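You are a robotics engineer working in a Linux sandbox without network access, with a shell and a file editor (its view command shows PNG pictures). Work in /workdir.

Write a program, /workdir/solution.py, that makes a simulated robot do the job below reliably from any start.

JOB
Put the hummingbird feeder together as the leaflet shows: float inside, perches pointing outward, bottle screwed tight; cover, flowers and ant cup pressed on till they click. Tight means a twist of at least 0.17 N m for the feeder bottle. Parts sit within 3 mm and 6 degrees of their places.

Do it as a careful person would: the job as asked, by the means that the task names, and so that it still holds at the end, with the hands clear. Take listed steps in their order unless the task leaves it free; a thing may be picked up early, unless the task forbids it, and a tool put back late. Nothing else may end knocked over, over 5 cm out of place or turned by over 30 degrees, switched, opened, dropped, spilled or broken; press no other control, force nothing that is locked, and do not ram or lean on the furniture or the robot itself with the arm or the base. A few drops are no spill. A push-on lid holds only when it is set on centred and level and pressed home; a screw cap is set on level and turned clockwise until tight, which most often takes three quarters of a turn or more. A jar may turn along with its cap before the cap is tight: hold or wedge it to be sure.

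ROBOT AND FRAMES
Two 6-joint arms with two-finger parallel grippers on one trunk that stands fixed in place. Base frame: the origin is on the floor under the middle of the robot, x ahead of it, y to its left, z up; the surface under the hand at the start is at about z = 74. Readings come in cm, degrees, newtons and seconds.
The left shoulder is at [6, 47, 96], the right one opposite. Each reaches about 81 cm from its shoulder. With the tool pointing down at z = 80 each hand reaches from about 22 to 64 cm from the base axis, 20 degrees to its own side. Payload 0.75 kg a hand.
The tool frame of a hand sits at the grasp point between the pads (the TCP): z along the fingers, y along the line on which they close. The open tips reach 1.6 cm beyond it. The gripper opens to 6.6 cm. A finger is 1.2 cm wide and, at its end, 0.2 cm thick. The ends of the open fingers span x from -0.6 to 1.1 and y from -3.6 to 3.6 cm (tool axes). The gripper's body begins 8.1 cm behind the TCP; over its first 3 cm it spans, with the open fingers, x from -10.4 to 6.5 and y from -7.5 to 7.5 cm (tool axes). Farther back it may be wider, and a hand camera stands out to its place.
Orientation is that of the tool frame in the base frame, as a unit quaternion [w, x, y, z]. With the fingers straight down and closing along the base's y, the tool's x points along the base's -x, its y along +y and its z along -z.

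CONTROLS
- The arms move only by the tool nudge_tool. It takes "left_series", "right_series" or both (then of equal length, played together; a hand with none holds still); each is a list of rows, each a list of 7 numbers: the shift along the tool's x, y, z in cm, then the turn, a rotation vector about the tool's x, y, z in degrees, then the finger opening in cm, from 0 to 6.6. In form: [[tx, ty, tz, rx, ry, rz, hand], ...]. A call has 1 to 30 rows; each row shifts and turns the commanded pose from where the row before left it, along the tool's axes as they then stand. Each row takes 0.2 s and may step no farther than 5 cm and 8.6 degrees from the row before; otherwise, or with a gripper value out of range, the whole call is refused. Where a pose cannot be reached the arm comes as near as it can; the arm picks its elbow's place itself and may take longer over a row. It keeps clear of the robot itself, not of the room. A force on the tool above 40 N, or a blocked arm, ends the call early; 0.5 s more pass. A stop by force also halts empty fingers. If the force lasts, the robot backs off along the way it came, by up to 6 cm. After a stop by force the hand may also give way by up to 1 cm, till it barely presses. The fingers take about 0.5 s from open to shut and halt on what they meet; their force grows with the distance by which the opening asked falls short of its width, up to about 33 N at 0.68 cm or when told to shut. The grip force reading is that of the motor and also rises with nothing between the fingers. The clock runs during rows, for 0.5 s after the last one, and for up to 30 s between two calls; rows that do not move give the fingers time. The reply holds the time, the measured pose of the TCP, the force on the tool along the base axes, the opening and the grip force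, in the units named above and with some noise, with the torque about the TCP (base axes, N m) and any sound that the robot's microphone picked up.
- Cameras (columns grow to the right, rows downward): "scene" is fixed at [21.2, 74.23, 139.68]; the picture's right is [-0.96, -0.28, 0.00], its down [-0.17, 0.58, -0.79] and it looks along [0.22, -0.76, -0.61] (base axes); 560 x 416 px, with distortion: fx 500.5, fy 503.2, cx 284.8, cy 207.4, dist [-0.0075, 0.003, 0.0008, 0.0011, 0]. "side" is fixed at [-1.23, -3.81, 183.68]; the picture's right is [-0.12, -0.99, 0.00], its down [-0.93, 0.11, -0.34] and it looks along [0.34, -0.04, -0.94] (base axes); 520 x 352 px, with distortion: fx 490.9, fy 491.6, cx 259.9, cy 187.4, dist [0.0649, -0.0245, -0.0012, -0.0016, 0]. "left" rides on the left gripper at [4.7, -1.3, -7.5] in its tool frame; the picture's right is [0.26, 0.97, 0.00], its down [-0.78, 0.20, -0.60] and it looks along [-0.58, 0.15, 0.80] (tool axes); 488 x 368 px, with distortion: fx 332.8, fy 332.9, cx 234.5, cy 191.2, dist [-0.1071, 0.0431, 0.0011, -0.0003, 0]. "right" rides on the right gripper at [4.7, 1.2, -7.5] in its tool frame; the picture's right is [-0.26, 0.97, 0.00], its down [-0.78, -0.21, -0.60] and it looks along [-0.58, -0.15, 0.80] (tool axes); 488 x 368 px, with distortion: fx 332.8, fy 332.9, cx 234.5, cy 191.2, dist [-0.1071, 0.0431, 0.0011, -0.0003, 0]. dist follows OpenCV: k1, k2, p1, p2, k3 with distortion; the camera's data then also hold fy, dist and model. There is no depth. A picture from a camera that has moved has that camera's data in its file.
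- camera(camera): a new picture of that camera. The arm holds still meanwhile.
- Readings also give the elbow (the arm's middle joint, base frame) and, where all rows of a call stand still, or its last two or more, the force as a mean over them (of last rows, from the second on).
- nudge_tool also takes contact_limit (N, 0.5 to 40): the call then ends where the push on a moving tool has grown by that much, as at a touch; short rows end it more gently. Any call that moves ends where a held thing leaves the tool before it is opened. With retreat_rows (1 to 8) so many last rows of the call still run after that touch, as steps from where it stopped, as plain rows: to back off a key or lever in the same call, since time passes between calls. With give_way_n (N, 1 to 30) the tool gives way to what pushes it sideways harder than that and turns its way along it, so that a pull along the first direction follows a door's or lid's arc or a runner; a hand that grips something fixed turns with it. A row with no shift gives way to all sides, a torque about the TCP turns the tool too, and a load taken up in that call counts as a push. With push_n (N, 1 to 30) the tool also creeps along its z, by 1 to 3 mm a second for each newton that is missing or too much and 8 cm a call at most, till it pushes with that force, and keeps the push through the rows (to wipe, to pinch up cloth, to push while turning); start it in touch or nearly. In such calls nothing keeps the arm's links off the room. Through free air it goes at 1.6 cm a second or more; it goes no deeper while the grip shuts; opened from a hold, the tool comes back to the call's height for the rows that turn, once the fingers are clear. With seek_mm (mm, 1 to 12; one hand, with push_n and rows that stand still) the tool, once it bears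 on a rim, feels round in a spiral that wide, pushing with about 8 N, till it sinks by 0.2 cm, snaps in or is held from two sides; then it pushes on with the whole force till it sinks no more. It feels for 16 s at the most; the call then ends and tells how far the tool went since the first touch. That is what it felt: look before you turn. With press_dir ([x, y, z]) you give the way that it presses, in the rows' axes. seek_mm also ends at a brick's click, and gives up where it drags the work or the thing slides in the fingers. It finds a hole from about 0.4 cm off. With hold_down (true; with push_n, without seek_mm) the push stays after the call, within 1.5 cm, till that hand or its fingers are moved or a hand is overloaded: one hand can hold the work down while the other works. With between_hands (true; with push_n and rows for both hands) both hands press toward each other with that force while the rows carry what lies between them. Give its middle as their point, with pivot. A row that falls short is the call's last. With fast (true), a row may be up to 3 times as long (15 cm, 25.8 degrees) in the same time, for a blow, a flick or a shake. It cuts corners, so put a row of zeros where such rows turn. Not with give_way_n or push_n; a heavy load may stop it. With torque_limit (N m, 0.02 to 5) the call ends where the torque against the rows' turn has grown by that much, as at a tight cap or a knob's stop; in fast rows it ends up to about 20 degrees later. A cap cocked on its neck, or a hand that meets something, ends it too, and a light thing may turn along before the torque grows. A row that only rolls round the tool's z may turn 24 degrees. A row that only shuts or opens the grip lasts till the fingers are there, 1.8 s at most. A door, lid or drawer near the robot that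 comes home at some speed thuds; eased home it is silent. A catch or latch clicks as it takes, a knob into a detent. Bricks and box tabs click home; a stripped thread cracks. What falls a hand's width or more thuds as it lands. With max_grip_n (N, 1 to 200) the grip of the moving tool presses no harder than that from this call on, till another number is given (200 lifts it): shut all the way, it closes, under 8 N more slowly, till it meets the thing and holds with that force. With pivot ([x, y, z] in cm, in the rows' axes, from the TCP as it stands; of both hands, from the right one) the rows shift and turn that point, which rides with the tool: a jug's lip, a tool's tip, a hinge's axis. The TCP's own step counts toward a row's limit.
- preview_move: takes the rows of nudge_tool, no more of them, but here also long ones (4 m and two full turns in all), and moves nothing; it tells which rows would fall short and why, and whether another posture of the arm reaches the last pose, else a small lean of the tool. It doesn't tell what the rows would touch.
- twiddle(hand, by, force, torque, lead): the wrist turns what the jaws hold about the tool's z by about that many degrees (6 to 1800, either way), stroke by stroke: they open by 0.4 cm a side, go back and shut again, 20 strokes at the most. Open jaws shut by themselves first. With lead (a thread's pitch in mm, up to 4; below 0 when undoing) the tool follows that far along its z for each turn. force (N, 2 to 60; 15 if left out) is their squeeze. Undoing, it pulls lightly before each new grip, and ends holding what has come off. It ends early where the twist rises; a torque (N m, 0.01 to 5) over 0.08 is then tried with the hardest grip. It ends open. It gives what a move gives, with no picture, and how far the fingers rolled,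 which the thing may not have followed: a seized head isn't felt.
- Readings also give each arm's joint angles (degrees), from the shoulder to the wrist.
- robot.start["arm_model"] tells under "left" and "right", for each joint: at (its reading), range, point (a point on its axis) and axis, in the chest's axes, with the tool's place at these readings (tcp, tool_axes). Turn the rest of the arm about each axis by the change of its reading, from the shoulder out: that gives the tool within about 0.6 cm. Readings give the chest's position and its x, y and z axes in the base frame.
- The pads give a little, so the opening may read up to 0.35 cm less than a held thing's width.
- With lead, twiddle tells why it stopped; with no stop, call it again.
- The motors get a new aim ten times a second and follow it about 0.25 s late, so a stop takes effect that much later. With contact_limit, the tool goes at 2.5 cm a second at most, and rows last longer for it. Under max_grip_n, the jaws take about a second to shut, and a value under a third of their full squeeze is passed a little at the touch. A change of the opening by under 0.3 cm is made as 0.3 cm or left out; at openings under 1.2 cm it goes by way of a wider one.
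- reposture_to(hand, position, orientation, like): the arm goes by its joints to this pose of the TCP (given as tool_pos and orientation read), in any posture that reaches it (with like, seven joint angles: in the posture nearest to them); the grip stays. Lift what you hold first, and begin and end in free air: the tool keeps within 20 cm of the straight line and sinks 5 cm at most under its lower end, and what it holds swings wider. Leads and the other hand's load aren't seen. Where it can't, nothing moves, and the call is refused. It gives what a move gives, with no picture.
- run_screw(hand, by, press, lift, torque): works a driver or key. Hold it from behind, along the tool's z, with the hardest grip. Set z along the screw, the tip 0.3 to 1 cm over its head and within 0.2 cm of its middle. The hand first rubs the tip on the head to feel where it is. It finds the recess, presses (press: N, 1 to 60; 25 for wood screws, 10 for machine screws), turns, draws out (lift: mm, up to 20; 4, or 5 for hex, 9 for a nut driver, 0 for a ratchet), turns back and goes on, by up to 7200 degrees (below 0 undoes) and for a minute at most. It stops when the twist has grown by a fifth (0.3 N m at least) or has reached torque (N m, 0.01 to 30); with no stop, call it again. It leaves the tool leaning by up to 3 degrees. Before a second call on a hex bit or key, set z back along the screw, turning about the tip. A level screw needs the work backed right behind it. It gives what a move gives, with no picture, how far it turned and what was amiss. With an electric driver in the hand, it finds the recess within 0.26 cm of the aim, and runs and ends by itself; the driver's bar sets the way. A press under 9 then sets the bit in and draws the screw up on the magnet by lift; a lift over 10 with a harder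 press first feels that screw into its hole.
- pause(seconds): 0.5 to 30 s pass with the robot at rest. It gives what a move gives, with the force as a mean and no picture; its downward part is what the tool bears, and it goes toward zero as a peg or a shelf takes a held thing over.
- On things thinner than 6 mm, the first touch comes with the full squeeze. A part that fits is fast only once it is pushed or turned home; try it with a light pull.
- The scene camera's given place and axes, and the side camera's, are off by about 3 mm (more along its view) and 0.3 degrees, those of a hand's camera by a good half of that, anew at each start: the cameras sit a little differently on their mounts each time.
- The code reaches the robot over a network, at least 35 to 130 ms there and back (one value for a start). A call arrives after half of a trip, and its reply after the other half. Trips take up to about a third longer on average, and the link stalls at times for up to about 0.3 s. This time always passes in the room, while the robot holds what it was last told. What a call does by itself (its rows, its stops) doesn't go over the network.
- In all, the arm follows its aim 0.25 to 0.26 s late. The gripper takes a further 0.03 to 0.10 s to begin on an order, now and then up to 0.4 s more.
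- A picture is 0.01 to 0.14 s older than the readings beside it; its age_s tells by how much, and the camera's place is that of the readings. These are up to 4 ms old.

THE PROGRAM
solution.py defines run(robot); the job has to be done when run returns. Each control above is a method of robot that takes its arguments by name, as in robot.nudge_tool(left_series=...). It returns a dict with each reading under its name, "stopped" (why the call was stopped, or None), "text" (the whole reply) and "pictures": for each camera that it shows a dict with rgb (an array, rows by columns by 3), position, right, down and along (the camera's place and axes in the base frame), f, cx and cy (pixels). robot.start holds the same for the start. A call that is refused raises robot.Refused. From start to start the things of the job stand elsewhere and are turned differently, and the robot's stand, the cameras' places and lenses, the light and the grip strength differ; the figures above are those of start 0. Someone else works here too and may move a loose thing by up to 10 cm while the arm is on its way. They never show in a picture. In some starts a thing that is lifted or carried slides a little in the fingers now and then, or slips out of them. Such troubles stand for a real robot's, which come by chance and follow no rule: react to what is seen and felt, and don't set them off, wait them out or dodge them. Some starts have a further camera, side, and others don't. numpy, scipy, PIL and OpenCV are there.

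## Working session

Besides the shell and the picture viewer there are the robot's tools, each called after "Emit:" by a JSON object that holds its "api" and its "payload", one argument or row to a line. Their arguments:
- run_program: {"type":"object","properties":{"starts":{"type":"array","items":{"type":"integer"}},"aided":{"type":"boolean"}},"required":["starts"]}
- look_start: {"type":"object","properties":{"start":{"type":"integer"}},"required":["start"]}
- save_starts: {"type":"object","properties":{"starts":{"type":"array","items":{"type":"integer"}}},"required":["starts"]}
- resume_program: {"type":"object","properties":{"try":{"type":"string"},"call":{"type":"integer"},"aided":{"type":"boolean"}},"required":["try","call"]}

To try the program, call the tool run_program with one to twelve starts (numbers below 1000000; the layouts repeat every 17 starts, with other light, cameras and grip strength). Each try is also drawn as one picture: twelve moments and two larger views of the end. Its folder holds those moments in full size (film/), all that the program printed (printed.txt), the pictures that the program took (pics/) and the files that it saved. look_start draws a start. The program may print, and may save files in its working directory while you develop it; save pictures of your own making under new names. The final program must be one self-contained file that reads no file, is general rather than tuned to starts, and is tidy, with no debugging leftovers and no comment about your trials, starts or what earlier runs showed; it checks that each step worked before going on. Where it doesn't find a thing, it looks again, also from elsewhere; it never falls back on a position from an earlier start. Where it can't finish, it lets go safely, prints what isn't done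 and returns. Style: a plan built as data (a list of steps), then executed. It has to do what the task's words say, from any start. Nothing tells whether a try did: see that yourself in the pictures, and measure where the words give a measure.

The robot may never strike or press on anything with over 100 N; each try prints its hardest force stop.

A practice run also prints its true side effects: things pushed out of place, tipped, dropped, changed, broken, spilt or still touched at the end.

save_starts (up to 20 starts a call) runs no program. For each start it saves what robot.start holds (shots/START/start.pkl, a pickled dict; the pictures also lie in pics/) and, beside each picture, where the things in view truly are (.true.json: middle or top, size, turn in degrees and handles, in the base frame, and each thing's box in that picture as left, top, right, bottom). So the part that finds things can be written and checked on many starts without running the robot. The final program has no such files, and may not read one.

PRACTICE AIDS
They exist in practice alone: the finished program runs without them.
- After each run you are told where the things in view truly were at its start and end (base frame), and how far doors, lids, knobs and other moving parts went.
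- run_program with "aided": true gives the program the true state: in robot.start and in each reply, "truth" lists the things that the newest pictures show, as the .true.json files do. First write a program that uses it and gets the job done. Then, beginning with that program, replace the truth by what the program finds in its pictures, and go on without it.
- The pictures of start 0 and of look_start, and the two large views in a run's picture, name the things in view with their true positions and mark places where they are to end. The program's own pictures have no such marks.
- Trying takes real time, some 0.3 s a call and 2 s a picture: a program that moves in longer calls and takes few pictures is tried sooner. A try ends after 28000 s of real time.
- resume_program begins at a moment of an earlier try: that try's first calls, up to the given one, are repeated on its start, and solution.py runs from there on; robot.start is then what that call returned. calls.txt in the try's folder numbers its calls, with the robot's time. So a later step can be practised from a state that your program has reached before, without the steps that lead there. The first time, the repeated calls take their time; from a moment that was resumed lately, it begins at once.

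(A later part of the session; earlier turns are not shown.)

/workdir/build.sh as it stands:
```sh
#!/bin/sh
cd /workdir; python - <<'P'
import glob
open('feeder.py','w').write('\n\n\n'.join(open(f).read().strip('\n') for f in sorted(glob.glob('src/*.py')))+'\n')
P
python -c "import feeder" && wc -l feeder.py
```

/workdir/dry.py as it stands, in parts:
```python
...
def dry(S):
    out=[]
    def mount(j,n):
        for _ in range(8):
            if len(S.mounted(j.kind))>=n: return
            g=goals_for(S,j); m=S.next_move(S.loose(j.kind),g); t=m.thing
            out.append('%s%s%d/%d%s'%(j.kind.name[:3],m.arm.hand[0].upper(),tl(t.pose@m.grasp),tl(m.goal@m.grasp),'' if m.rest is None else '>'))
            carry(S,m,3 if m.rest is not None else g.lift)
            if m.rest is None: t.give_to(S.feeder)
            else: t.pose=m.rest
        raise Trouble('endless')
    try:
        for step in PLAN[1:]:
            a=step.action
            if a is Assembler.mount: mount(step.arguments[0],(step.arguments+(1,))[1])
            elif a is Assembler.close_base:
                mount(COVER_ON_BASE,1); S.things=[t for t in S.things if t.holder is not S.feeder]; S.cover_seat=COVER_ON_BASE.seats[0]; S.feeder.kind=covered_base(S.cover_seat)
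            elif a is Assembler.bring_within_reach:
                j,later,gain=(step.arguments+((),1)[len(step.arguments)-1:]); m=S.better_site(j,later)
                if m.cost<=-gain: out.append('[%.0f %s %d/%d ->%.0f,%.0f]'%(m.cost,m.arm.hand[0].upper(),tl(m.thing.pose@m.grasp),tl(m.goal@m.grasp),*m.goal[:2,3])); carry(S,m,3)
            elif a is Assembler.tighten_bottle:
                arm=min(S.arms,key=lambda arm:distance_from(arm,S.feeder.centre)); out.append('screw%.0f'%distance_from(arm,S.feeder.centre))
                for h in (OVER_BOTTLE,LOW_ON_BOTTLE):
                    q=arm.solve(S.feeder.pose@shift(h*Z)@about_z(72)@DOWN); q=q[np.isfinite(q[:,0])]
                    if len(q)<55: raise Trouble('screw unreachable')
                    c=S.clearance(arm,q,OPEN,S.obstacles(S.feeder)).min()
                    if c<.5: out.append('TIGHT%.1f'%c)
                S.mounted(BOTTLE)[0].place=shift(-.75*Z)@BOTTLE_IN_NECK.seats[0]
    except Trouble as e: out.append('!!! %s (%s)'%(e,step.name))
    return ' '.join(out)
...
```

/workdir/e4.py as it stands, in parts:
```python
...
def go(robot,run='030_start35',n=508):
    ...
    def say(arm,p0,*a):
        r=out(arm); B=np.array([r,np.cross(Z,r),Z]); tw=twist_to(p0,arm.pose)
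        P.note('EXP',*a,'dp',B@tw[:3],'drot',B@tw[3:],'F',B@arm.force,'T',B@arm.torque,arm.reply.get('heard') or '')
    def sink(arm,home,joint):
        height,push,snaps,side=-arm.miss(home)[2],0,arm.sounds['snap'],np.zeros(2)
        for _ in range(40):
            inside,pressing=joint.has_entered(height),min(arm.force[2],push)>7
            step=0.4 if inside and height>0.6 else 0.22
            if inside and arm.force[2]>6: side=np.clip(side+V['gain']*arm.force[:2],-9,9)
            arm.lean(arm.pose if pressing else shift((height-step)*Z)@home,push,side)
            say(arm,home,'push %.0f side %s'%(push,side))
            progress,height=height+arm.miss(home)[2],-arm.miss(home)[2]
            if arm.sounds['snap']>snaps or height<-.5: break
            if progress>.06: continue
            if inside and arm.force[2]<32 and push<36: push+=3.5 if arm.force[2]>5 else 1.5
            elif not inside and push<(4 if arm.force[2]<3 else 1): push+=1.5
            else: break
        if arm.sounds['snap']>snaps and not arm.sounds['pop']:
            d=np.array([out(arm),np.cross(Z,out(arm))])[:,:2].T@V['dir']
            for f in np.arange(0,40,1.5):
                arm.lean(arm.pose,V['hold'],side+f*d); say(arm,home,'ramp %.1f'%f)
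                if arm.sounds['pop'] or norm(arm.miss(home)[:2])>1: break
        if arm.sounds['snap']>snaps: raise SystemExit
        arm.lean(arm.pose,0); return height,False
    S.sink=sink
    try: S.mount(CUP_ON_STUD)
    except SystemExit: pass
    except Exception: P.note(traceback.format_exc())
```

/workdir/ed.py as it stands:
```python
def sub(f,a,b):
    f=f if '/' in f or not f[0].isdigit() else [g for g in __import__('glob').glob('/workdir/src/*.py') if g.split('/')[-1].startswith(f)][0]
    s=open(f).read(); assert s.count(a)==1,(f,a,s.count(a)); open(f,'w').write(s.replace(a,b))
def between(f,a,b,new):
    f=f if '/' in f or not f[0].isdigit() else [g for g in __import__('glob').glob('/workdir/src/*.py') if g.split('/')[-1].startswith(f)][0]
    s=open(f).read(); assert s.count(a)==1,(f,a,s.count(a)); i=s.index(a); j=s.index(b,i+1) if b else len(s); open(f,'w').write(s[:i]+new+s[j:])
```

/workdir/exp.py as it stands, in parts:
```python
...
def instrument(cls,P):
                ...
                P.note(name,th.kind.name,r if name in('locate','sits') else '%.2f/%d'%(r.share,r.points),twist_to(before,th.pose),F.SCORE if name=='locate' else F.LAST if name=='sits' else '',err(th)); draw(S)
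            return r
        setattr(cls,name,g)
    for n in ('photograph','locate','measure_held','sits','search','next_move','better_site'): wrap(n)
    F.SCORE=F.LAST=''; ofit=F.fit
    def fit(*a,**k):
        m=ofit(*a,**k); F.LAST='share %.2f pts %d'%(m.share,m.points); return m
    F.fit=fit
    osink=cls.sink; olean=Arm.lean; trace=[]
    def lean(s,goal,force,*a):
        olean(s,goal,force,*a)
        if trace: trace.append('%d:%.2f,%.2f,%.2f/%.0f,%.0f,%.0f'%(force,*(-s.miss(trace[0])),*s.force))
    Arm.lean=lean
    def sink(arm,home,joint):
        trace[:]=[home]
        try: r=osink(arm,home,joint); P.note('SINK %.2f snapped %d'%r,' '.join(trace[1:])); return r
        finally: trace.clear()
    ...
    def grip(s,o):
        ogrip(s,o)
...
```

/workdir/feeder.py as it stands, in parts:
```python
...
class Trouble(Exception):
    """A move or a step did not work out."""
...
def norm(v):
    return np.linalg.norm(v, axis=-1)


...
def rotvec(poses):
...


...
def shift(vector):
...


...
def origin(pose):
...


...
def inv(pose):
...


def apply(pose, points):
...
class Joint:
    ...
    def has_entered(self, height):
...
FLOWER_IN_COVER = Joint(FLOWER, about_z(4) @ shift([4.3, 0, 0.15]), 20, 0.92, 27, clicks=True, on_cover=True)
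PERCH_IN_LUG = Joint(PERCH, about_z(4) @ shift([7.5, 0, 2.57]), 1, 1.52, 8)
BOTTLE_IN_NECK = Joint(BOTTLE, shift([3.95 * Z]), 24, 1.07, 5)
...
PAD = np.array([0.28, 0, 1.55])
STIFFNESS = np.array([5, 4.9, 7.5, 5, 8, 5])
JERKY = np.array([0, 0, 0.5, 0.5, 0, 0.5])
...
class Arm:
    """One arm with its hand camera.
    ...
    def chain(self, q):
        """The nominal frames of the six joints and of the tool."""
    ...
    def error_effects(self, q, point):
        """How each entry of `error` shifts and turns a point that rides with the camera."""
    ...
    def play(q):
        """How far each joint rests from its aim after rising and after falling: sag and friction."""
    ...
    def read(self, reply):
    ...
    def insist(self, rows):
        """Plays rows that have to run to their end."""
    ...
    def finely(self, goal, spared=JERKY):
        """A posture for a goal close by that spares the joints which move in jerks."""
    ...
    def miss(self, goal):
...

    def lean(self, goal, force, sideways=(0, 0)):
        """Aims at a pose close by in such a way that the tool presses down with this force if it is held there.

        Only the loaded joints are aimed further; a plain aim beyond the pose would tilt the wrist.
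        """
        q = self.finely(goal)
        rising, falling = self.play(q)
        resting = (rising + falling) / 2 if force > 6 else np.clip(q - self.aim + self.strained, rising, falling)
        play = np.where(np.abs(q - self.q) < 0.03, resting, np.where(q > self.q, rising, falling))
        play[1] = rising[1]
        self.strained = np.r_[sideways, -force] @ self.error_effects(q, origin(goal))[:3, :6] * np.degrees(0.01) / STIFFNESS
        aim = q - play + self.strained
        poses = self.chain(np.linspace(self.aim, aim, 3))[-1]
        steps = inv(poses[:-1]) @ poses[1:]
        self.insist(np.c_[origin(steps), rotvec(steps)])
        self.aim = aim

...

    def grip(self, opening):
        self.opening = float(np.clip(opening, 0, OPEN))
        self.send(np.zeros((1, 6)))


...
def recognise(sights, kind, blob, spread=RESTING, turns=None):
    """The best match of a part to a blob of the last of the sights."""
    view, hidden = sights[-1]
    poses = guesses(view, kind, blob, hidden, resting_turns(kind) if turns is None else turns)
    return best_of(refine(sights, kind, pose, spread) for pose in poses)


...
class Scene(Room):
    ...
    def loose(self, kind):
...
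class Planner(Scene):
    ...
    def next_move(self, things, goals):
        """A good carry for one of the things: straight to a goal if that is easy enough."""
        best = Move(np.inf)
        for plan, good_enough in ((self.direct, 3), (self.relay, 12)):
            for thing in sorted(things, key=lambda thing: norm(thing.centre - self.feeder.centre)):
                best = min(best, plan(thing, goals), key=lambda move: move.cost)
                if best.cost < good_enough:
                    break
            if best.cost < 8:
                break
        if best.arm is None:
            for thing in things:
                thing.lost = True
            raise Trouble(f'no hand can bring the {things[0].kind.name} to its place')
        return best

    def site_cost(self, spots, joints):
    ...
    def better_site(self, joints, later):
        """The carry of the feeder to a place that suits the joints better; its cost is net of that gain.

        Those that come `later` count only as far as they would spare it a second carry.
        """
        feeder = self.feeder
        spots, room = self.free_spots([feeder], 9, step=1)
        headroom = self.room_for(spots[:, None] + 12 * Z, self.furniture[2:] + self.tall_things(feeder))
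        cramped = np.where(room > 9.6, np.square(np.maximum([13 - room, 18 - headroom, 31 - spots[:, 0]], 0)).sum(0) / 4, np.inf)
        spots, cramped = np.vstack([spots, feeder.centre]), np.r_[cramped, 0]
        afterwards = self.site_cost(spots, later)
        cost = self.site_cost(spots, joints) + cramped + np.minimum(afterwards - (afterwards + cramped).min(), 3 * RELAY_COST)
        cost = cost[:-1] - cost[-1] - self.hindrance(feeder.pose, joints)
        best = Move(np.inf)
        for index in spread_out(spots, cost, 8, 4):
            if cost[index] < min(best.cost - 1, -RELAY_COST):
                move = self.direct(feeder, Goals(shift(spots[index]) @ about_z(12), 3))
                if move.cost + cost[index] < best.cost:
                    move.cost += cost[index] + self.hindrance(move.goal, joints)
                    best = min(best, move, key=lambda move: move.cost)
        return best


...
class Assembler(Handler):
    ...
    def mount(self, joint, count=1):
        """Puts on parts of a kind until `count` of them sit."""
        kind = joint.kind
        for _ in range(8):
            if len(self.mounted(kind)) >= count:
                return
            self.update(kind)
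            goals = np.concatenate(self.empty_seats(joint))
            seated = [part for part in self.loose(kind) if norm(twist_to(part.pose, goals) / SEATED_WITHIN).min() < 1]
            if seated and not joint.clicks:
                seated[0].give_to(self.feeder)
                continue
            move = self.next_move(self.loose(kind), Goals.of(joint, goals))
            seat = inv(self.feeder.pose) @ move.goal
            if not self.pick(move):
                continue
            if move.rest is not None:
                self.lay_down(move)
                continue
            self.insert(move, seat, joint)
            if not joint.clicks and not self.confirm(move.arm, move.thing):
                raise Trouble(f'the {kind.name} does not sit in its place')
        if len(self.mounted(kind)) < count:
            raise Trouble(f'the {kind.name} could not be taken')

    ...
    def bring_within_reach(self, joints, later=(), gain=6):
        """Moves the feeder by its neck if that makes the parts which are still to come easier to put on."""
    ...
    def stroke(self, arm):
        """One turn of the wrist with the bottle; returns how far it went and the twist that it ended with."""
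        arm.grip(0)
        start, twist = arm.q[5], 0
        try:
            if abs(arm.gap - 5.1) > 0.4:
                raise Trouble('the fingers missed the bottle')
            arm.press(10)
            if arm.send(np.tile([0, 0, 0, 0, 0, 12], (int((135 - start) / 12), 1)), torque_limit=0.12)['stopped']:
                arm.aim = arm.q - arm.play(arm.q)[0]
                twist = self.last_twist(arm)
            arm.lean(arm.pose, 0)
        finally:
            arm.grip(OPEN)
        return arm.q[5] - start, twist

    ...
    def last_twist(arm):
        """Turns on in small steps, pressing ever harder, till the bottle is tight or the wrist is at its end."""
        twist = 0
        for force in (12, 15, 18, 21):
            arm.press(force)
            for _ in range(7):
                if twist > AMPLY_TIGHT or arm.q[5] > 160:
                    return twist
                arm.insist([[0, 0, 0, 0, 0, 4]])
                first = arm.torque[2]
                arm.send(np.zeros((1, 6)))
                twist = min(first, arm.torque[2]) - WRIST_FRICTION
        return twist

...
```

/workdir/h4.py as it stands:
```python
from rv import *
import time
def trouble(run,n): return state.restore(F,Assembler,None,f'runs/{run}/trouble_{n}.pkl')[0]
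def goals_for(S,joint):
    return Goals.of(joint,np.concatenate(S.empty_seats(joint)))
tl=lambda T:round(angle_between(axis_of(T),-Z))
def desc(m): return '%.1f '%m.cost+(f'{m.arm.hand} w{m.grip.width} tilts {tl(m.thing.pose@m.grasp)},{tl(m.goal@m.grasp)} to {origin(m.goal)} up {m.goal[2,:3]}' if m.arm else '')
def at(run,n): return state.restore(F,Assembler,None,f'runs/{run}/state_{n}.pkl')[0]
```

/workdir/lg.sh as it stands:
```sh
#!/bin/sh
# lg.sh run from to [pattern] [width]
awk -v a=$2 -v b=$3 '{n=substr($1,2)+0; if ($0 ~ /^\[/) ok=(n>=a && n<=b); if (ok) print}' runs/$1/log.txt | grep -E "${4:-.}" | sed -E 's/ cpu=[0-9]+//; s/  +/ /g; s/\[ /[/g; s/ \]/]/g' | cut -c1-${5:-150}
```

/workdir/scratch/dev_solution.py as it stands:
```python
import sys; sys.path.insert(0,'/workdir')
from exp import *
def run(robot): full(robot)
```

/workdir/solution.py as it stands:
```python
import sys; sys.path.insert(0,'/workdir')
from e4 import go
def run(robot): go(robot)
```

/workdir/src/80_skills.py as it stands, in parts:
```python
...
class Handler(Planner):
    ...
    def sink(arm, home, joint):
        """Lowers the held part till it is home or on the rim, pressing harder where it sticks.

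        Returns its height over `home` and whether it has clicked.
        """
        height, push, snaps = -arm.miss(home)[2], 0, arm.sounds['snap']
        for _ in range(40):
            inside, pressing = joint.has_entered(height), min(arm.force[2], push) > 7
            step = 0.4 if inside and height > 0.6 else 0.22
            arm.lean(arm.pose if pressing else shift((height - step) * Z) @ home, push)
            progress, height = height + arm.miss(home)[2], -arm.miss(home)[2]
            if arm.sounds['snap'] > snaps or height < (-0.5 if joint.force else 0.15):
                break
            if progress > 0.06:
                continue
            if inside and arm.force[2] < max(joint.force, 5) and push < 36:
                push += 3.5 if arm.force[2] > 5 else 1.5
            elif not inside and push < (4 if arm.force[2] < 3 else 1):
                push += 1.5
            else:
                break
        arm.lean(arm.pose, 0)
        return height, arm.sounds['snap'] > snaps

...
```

Emit:
{"api": "resume_program", "payload": {
  "try": "030_start35",
  "call": 508,
  "aided": true
}}

```text
start 35: the program ran to its end; ended at 761 s after 62 calls; force stops 0; side effects: hum moat is still touched; picture: runs/031_start35/film.png
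truly, at the start (base frame, cm): feeder base middle [44.1, 11.1, 75.3], turned -143.0 degrees; feeder float middle [28.2, 27.6, 74.9], turned 3.0 degrees; feeder perch middle [39.3, -3.4, 74.5], turned 109.0 degrees; feeder perch middle [31.0, -28.9, 74.5], turned -120.0 degrees; feeder perch middle [37.9, -27.2, 74.5], turned 90.0 degrees; feeder perch middle [26.7, -7.1, 74.5], turned 126.0 degrees; feeder cover middle [35.6, 40.7, 75.5], turned 52.0 degrees; feeder flower middle [49.1, 27.0, 75.2], turned 31.0 degrees; feeder flower middle [59.2, 45.8, 75.2], turned -112.0 degrees; feeder flower middle [38.0, 27.4, 75.2], turned 26.0 degrees; feeder flower middle [41.2, 53.0, 75.2], turned -92.0 degrees; feeder bottle middle [54.2, -16.3, 76.6], turned 53.0 degrees; ant cup middle [41.9, -13.6, 75.9], turned -2.0 degrees; perch block middle [33.5, -13.0, 74.9], turned -90.0 degrees; flower block middle [48.5, 39.0, 74.8], turned -90.0 degrees; bottle block middle [47.5, -6.0, 74.9], turned -90.0 degrees
truly, at the end (base frame, cm): feeder base middle [47.1, -37.8, 75.3], turned 63.0 degrees; feeder float middle [47.1, -37.9, 75.3], turned 179.0 degrees; feeder perch middle [39.1, -33.8, 75.9], turned 153.0 degrees; feeder perch middle [43.1, -45.8, 75.9], turned -117.0 degrees; feeder perch middle [51.1, -29.9, 75.8], turned 63.0 degrees; feeder perch middle [55.0, -41.9, 75.8], turned -27.0 degrees; feeder cover middle [47.0, -37.8, 77.5], turned -116.0 degrees; feeder flower middle [45.1, -41.7, 77.5], turned -170.0 degrees; feeder flower middle [50.8, -39.8, 77.5], turned -152.0 degrees; feeder flower middle [48.9, -34.0, 77.5], turned 172.0 degrees; feeder flower middle [43.3, -36.0, 77.5], turned -26.0 degrees; feeder bottle middle [47.1, -37.8, 83.5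], turned -20.0 degrees; ant cup middle [47.1, -37.8, 90.8], turned -55.0 degrees; perch block middle [33.5, -13.0, 74.9], turned -90.0 degrees; bottle block middle [47.5, -6.0, 74.9], turned -90.0 degrees; flower block middle [48.5, 39.0, 74.8], turned -90.0 degrees
```

```bash
cd /workdir; ./lg.sh 031_start35 0 2000 "EXP|MOVE|PRINT|Trace|Error" 175 | sed -E 's/^\[[0-9]+ t=[0-9]+\] //'
```

```text
MOVE next_move 2.0 ant cup right w 4.6 tilts 0 0 from [42.25 -13.62 74.93] up [0. -0. 1.] to [47.57 -37.8 88.94] 
EXP push 0 side [0. 0.] dp [0.09 0.01 1.32] drot [0.14 0.19 -0.53] F [-0.31 -0.03 0.8] T [0. 0.09 0.] 
EXP push 0 side [0. 0.] dp [0.21 0.02 1.03] drot [0.22 -0.05 -0.52] F [-0.35 0.28 4.4] T [0.02 0.08 -0.01] 
EXP push 0 side [0. 0.] dp [0.23 0.01 1.01] drot [0.29 -0.3 -0.36] F [-1.43 0.94 12.2] T [-0.07 0.19 0.01] 
EXP push 2 side [0. 0.] dp [0.21 -0. 1.] drot [0.29 -0.3 -0.36] F [-1.9 0.22 12.] T [-0.02 0.21 -0.01] 
EXP push 0 side [0. 0.] dp [0.03 -0.05 1.15] drot [-0.03 -0.13 -0.36] F [0.84 0.53 1.] T [-0.04 0.07 0.] 
EXP push 0 side [0. 0.] dp [0.06 -0.04 1.1] drot [0.13 -0.13 -0.36] F [-1.21 0.99 -0.4] T [-0.02 0.11 -0.01] 
EXP push 2 side [0. 0.] dp [0.12 -0.02 1.05] drot [0.13 -0.29 -0.36] F [-2.58 -0.54 2.8] T [0.04 -0.05 -0.04] 
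EXP push 3 side [0. 0.] dp [0.1 -0.02 1.02] drot [0.13 -0.13 -0.36] F [-2.08 -0.14 4.6] T [-0.03 0.08 -0.03] 
EXP push 0 side [0. 0.] dp [0.11 0.07 1.01] drot [-0.01 0.36 -0.11] F [1.67 0.13 0.4] T [0.04 0.06 -0.02] 
EXP push 0 side [0. 0.] dp [0.05 -0.05 0.59] drot [-0.18 0.04 -0.09] F [1.51 -0.14 0.7] T [-0.03 0.06 -0.02] 
EXP push 0 side [0. 0.] dp [0.02 -0.02 0.31] drot [-0.25 0.28 -0.08] F [-0.25 -0.66 1.2] T [-0.01 -0.06 0.03] 
EXP push 0 side [0. 0.] dp [0.09 -0.04 0.22] drot [-0.18 0.2 0.08] F [-0.52 -0.5 4.6] T [0.02 0.06 0.] 
EXP push 0 side [0. 0.] dp [0.12 -0.03 0.21] drot [-0.18 0.2 0.24] F [-1.08 -0.68 5.3] T [0.04 0.05 -0.02] 
EXP push 4 side [0. 0.] dp [0.14 -0.03 0.16] drot [-0.18 0.04 0.17] F [-4.79 -0.76 13.1] T [0.03 0.06 -0.03] 
EXP push 7 side [-3.15 -1.26] dp [0.14 -0.04 0.15] drot [-0.26 -0.04 0.24] F [-1.96 -0.07 17.6] T [0.02 0.18 -0.02] 
EXP push 10 side [-4.48 -1.61] dp [0.14 -0.05 0.15] drot [-0.26 -0.04 0.24] F [-4.79 0.57 15.4] T [0.02 -0. 0.01] 
EXP push 14 side [-7.84 -1.96] dp [0.14 -0.05 0.15] drot [-0.34 0.04 0.24] F [-3.15 -1.24 17.5] T [-0.05 -0.1 0.] 
EXP push 18 side [-9. -3.29] dp [0.11 -0.06 0.05] drot [-0.33 0.53 0.33] F [-3.24 0.63 19.4] T [0.08 -0.2 0.02] snap
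EXP ramp 0.0 dp [0.12 -0.07 0.03] drot [-0.41 0.93 0.49] F [-3.38 -0.88 20.2] T [0.05 -0.25 0.04] 
EXP ramp 1.5 dp [0.12 -0.07 0.03] drot [-0.32 1.01 0.49] F [-3.25 0.12 20.9] T [-0.01 -0.36 0.02] 
EXP ramp 3.0 dp [0.13 -0.07 0.02] drot [-0.32 1.18 0.49] F [-2.22 -0.32 22.2] T [-0.04 -0.22 0.03] 
EXP ramp 4.5 dp [0.13 -0.07 0.02] drot [-0.32 1.18 0.49] F [-3.12 -0.22 21.] T [-0.05 -0.31 -0.01] 
EXP ramp 6.0 dp [0.14 -0.07 0.02] drot [-0.32 1.34 0.49] F [-4.22 0.85 20.9] T [-0.06 -0.29 0.02] 
EXP ramp 7.5 dp [0.15 -0.07 0.] drot [-0.32 1.5 0.58] F [-6.88 0.42 21.7] T [-0.13 -0.31 0.03] 
EXP ramp 9.0 dp [0.16 -0.07 -0.01] drot [-0.31 1.83 0.58] F [-7.57 0.99 20.6] T [-0.14 -0.36 0.02] 
EXP ramp 10.5 dp [0.17 -0.08 -0.02] drot [-0.39 2.07 0.73] F [-10.31 1.09 21.6] T [-0.15 -0.34 0.03] pop
```

```bash
cd /workdir && python - <<'P'
s=open('e4.py').read()
a=s.index("    def sink(arm,home,joint):"); b=s.index("    S.sink=sink")
s=s[:a]+'''    def bear(arm,want):
        J=arm.error_effects(arm.q,origin(arm.pose))[:,:6]
        tau=np.r_[(arm.force-want)*np.degrees(.01),arm.torque*V.get('tgain',1)]@J
        aim=arm.aim+V['gain']*tau/np.array(V['K'])
        poses=arm.chain(np.linspace(arm.aim,aim,2))[-1]; steps=inv(poses[:-1])@poses[1:]
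        arm.insist(np.c_[origin(steps),rotvec(steps)]); arm.aim=aim; arm.strained=aim-arm.q+np.mean(arm.play(arm.q),0)
    def sink(arm,home,joint):
        height,push,snaps=-arm.miss(home)[2],0,arm.sounds['snap']
        for _ in range(40):
            inside=joint.has_entered(height)
            if inside and height<.35 and arm.force[2]>5: break
            step=0.4 if inside and height>0.6 else 0.22
            arm.lean(shift((height-step)*Z)@home,push)
            progress,height=height+arm.miss(home)[2],-arm.miss(home)[2]
            if inside: say(arm,home,'push %.0f'%push)
            if arm.sounds['snap']>snaps or height<-.5: break
            if progress>.06: continue
            if inside and push<12: push+=1.5
            elif not inside and push<(4 if arm.force[2]<3 else 1): push+=1.5
            else: break
        if inside and arm.sounds['snap']==snaps:
            for f in (11,12,13,15,17,19,21,23,25,27,29):
                bear(arm,f*Z); say(arm,home,'bear %d'%f)
                if arm.sounds['snap']>snaps: break
        if arm.sounds['snap']>snaps and not arm.sounds['pop']:
            d=np.array([out(arm),np.cross(Z,out(arm))]).T@V['dir']
            for f in np.arange(0,30,2):
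                bear(arm,V['hold']*Z-f*d); say(arm,home,'ramp %.1f'%f)
                if arm.sounds['pop'] or norm(arm.miss(home)[:2])>1: break
        if arm.sounds['snap']>snaps: raise SystemExit
        arm.lean(arm.pose,0); return height,False
'''+s[b:]
open('e4.py','w').write(s)
P
cat > xl.sh <<'E'
#!/bin/sh
./lg.sh $1 0 2000 "EXP|PRINT|Trace|Error" 175 | sed -E 's/^\[[0-9]+ t=[0-9]+\] EXP //; s/drot/r/'
E
chmod +x xl.sh; echo '{"seed":2,"y":"radial","gain":0.7,"K":[5,4.9,7.5,5,6,5],"dir":[-1,0],"hold":20}' > variant.json
```

```text
(no output)
```

Emit:
{"api": "resume_program", "payload": {
  "try": "030_start35",
  "call": 508
}}

```text
start 35: the program ran to its end; ended at 740 s after 46 calls; force stops 0; side effects: hum moat is still touched; picture: runs/032_start35/film.png
truly, at the start (base frame, cm): feeder base middle [44.1, 11.1, 75.3], turned -143.0 degrees; feeder float middle [28.2, 27.6, 74.9], turned 3.0 degrees; feeder perch middle [39.3, -3.4, 74.5], turned 109.0 degrees; feeder perch middle [31.0, -28.9, 74.5], turned -120.0 degrees; feeder perch middle [37.9, -27.2, 74.5], turned 90.0 degrees; feeder perch middle [26.7, -7.1, 74.5], turned 126.0 degrees; feeder cover middle [35.6, 40.7, 75.5], turned 52.0 degrees; feeder flower middle [49.1, 27.0, 75.2], turned 31.0 degrees; feeder flower middle [59.2, 45.8, 75.2], turned -112.0 degrees; feeder flower middle [38.0, 27.4, 75.2], turned 26.0 degrees; feeder flower middle [41.2, 53.0, 75.2], turned -92.0 degrees; feeder bottle middle [54.2, -16.3, 76.6], turned 53.0 degrees; ant cup middle [41.9, -13.6, 75.9], turned -2.0 degrees; perch block middle [33.5, -13.0, 74.9], turned -90.0 degrees; flower block middle [48.5, 39.0, 74.8], turned -90.0 degrees; bottle block middle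 [47.5, -6.0, 74.9], turned -90.0 degrees
truly, at the end (base frame, cm): feeder base middle [47.0, -37.9, 75.3], turned 63.0 degrees; feeder perch middle [39.0, -33.8, 75.8], turned 153.0 degrees; feeder perch middle [43.0, -45.9, 75.8], turned -117.0 degrees; feeder perch middle [51.0, -29.9, 75.9], turned 63.0 degrees; feeder perch middle [55.0, -41.9, 75.9], turned -27.0 degrees; feeder cover middle [47.0, -37.9, 77.5], turned -116.0 degrees; feeder flower middle [45.0, -41.8, 77.5], turned -170.0 degrees; feeder flower middle [50.8, -39.8, 77.5], turned -152.0 degrees; feeder flower middle [48.8, -34.0, 77.5], turned 172.0 degrees; feeder flower middle [43.2, -36.0, 77.5], turned -26.0 degrees; feeder bottle middle [47.0, -37.9, 83.5], turned -20.0 degrees; ant cup middle [47.0, -37.9, 90.8], turned -56.0 degrees; perch block middle [33.5, -13.0, 74.9], turned -90.0 degrees; bottle block middle [47.5, -6.0, 74.9], turned -90.0 degrees; flower block middle [48.5, 39.0, 74.8], turned -90.0 degrees
```

```bash
cd /workdir; ./xl.sh 032_start35
```

```text
push 3 dp [-0.06 -0.01 0.35] r [-0.06 0.31 0.1] F [0.2 -0.46 0.2] T [0.01 0.04 0.02] 
push 3 dp [0. -0.03 0.16] r [-0.06 0.31 0.1] F [0.05 -0.22 1.3] T [0.01 0.08 0.03] 
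push 3 dp [0.04 -0.03 0.15] r [0.01 0.22 0.1] F [-1.08 -0.68 3.8] T [-0. 0.07 -0.01] 
push 4 dp [0.02 -0.03 0.12] r [-0.08 -0.34 0.11] F [2.45 -0.97 12.] T [0.05 0.09 -0.04] 
bear 11 dp [0.01 -0.03 0.12] r [-0.08 -0.34 0.11] F [2.46 -0.46 11.9] T [0.04 0.06 0.03] 
bear 12 dp [-0. -0.04 0.12] r [-0.08 -0.67 0.11] F [1.53 -0.04 13.3] T [0.02 0.16 0.] 
bear 13 dp [-0. -0.04 0.12] r [-0.08 -0.67 0.11] F [0.56 -0.23 13.8] T [-0.01 0.1 -0.02] 
bear 15 dp [-0. -0.04 0.12] r [-0.08 -0.67 0.11] F [1.35 0.51 12.5] T [0.05 0.08 0.] 
bear 17 dp [-0. -0.05 0.12] r [-0.24 -0.66 0.12] F [0.07 1.21 12.9] T [0.04 -0.05 0.01] 
bear 19 dp [-0. -0.04 0.12] r [-0.08 -0.67 0.11] F [-0.13 -0.59 15.7] T [-0.07 0.11 0.] 
bear 21 dp [-0. -0.05 0.1] r [-0.08 -0.67 0.12] F [0.49 -0.11 17.9] T [-0.05 0.06 -0.01] 
bear 23 dp [-0.01 -0.03 0.01] r [-0.16 -0.42 0.27] F [-0.59 0.13 21.1] T [0.07 0.16 0.05] snap
ramp 0.0 dp [-0. -0.04 0.01] r [-0.16 -0.42 0.27] F [-1.58 0.26 21.3] T [0.04 0.17 0.01] 
ramp 2.0 dp [-0.01 -0.03 0.01] r [-0.16 -0.42 0.27] F [0.96 -0.73 23.9] T [0.01 0.21 0.02] 
ramp 4.0 dp [-0.01 -0.04 0.01] r [-0.16 -0.42 0.27] F [1.49 -0.65 21.7] T [0.05 0.18 0.03] 
ramp 6.0 dp [-0.03 -0.04 0.01] r [-0.16 -0.42 0.28] F [4.95 0.11 20.7] T [0.08 0.29 0.02] 
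ramp 8.0 dp [-0.03 -0.05 0.01] r [-0.16 -0.42 0.28] F [4.58 0.29 19.2] T [0.04 -0.03 0.03] 
ramp 10.0 dp [-0.03 -0.05 0.01] r [-0.16 -0.42 0.28] F [5.03 -0.43 23.6] T [0.11 -0. 0.04] 
ramp 12.0 dp [-0.04 -0.05 0.01] r [-0.16 -0.42 0.28] F [6.96 -0.04 22.2] T [0.03 -0.09 0.04] 
ramp 14.0 dp [-0.2 -0.06 0.02] r [-0.24 -0.34 0.28] F [10.19 0.15 20.8] T [-0.03 0.09 -0.01] pop
```

```bash
cd /workdir
python - <<'P'
from ed import *
between('20',"    def lean(self, goal, force, sideways=(0, 0)):","    def grip(self, opening):",'''    def aim_at(self, aim):
        poses = self.chain(np.linspace(self.aim, aim, 3))[-1]
        steps = inv(poses[:-1]) @ poses[1:]
        self.insist(np.c_[origin(steps), rotvec(steps)])
        self.aim = aim

    def yielding(self, force, torque):
        """How far the soft joints give under this force and torque at the tip."""
        slopes = self.error_effects(self.q, apply(self.pose, self.tip)[0])[:, :6]
        return np.r_[force * np.degrees(0.01), torque] @ slopes / STIFFNESS

    def lean(self, goal, force):
        """Aims at a pose close by in such a way that the tool presses down with this light force if it is held there.

        Only the loaded joints are aimed further; a plain aim beyond the pose would tilt the wrist.
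        """
        q = self.finely(goal)
        rising, falling = self.play(q)
        resting = np.clip(q - self.aim + self.strained, rising, falling)
        play = np.where(np.abs(q - self.q) < 0.03, resting, np.where(q > self.q, rising, falling))
        play[1] = rising[1]
        self.strained = self.yielding(-force * Z, np.zeros(3))
        self.aim_at(q - play + self.strained)

    def press(self, force, steps=1):
        """Steps toward a straight push of this force: the arm gives way to all else that it feels, except a twist."""
        for _ in range(steps):
            lever = (origin(self.pose) - apply(self.pose, self.tip)[0]) / 100
            change = 0.7 * self.yielding(self.force - force * Z, (self.torque + np.cross(lever, self.force)) * [1, 1, 0])
            self.aim_at(self.aim + change)
            self.strained = self.aim - self.q + np.mean(self.play(self.q), 0)

''')
sub('20',"STIFFNESS = np.array([5, 4.9, 7.5, 5, 8, 5])","STIFFNESS = np.array([5, 4.9, 7.5, 5, 7, 5])")
between('80',"        height, push, snaps = -arm.miss(home)[2], 0, arm.sounds['snap']","        arm.lean(arm.pose, 0)\n        return height",'''        height, push, firm, snaps = -arm.miss(home)[2], 0, False, arm.sounds['snap']
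        for _ in range(40):
            inside = joint.has_entered(height)
            if firm:
                arm.press(push)
            else:
                arm.lean(shift((height - (0.4 if inside and height > 0.6 else 0.22)) * Z) @ home, push)
            progress, height = height + arm.miss(home)[2], -arm.miss(home)[2]
            if arm.sounds['snap'] > snaps or height < (-0.5 if joint.force else 0.15):
                break
            if progress > 0.06:
                continue
            if firm or inside and arm.force[2] > 5:
                firm, push = True, push + 2.5 if firm else 9
                if push > joint.force + 2:
                    break
            elif push < (12 if inside else 4 if arm.force[2] < 3 else 1):
                push += 1.5
            else:
                break
''')
sub('10',"shift([7.5, 0, 2.57]), 1, 1.52, 8)","shift([7.5, 0, 2.57]), 1, 1.52, 10)")
sub('90',"arm.press(10)","arm.press(10, steps=3)")
sub('90',"            arm.press(force)\n","            arm.press(force, steps=3)\n")
P
./build.sh; python - <<'P'
s=open('/workdir/exp.py').read()
a=s.index("    osink=cls.sink;"); b=s.index("    def sink(arm,home,joint):")
s=s[:a]+'''    osink=cls.sink; oaim=Arm.aim_at; trace=[]
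    def aim_at(s,aim):
        oaim(s,aim)
        if trace: trace.append('%.2f,%.2f,%.2f/%.0f,%.0f,%.0f'%(*(-s.miss(trace[0])),*s.force))
    Arm.aim_at=aim_at
'''+s[b:]
open('/workdir/exp.py','w').write(s)
P
grep -n "aim_at" exp.py | head; sed -n '/def sink/,/def insert/p' src/80_skills.py
```

```text
2061 feeder.py
47:    osink=cls.sink; oaim=Arm.aim_at; trace=[]
48:    def aim_at(s,aim):
51:    Arm.aim_at=aim_at
    def sink(arm, home, joint):
        """Lowers the held part till it is home or on the rim, pressing harder where it sticks.

        Returns its height over `home` and whether it has clicked.
        """
        height, push, firm, snaps = -arm.miss(home)[2], 0, False, arm.sounds['snap']
        for _ in range(40):
            inside = joint.has_entered(height)
            if firm:
                arm.press(push)
            else:
                arm.lean(shift((height - (0.4 if inside and height > 0.6 else 0.22)) * Z) @ home, push)
            progress, height = height + arm.miss(home)[2], -arm.miss(home)[2]
            if arm.sounds['snap'] > snaps or height < (-0.5 if joint.force else 0.15):
                break
            if progress > 0.06:
                continue
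            if firm or inside and arm.force[2] > 5:
                firm, push = True, push + 2.5 if firm else 9
                if push > joint.force + 2:
                    break
            elif push < (12 if inside else 4 if arm.force[2] < 3 else 1):
                push += 1.5
            else:
                break
        arm.lean(arm.pose, 0)
        return height, arm.sounds['snap'] > snaps

    def insert(self, move, seat, joint):
```

```bash
cd /workdir && python - <<'P'
from ed import *
sub('70',"""        if best.arm is None:
            for thing in things:
                thing.lost = True
            raise Trouble(f'no hand can bring the {things[0].kind.name} to its place')
        return best
""","""        return best
""")
sub('90',"""            seat = inv(self.feeder.pose) @ move.goal
""","""            if move.arm is None:
                for part in self.loose(kind):
                    part.lost = True
                if self.cover_seat is not None:
                    self.bring_within_reach([joint])
                raise Trouble(f'no hand can bring the {kind.name} to its place')
            seat = inv(self.feeder.pose) @ move.goal
""")
s=open('dry.py').read()
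s=s.replace("t=m.thing\n            out.append","t=m.thing\n            if t is None: raise Trouble('no move for '+j.kind.name)\n            out.append").replace("((),1)[len","((),6)[len")
open('dry.py','w').write(s)
P
./build.sh; cp scratch/dev_solution.py solution.py; (python dry.py 030_start37 020_start4 020_start10 > a.txt 2>&1 &); python dry.py 020_start11 020_start15 020_start16; sleep 15; cat a.txt
```

```text
2063 feeder.py
020_start11 base 39,2 floL0/0 covL7/7 floL0/0 floL0/0 floL0/0 floL7/7 [-11 R 8/7 ->50,-46] perR23/15 perR28/10 perR23/15 perR38/42> perR23/15 botR22/22 screw44 antR0/0 42s
020_start15 base 40,10 floL0/0 covL7/7 floL7/7 floL8/7 floL0/0 floL7/7 [-8 R 23/22 ->47,-35] perR28/10 perR12/12> perR13/25 perL2/2> perR23/15 perR17/17> perL43/44> perR18/20 botL0/0> botR38/53 screw43 antR0/0 56s
020_start16 base 30,14 floL7/7 covL7/7 floL7/7 floL0/0 floL0/0 floL8/7 [-56 R 23/22 ->48,-37] perR33/5 perR23/15 perR13/25 perL43/44> perR23/15 botR0/0> botR45/45 screw43 antR0/0 37s
030_start37 base 28,12 floL7/7 covL7/7 floL0/0 floL7/7 floL7/7 floL0/0 [-43 L 0/0 ->30,10] perR33/5 perR7/15> perL18/20 perR13/13> perL23/15 perR15/15> perL23/15 botR22/22 screw44 antR15/15 52s
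020_start4 base 44,-4 floL22/22 covL15/15 [-13 R 15/15 ->36,-2] floL7/8 floL8/7 floL7/7 floL15/15 perR18/20 perR28/10 perR18/20 perR18/20 botR22/23 screw55 antR0/0 27s
020_start10 base 44,-4 floL22/22 covL15/15 [-12 R 15/15 ->40,-7] floR22/22 floL15/15 floL30/30 floL38/38 perR23/15 perR18/20 perR18/20 perR12/12> perR23/15 botR45/45 screw52 antR30/30 31s
```

```bash
cd /workdir && python - <<'P'
from ed import *
sub('70',"31 - spots[:, 0]]","33 - spots[:, 0]]")
P
./build.sh
```

```text
2063 feeder.py
```

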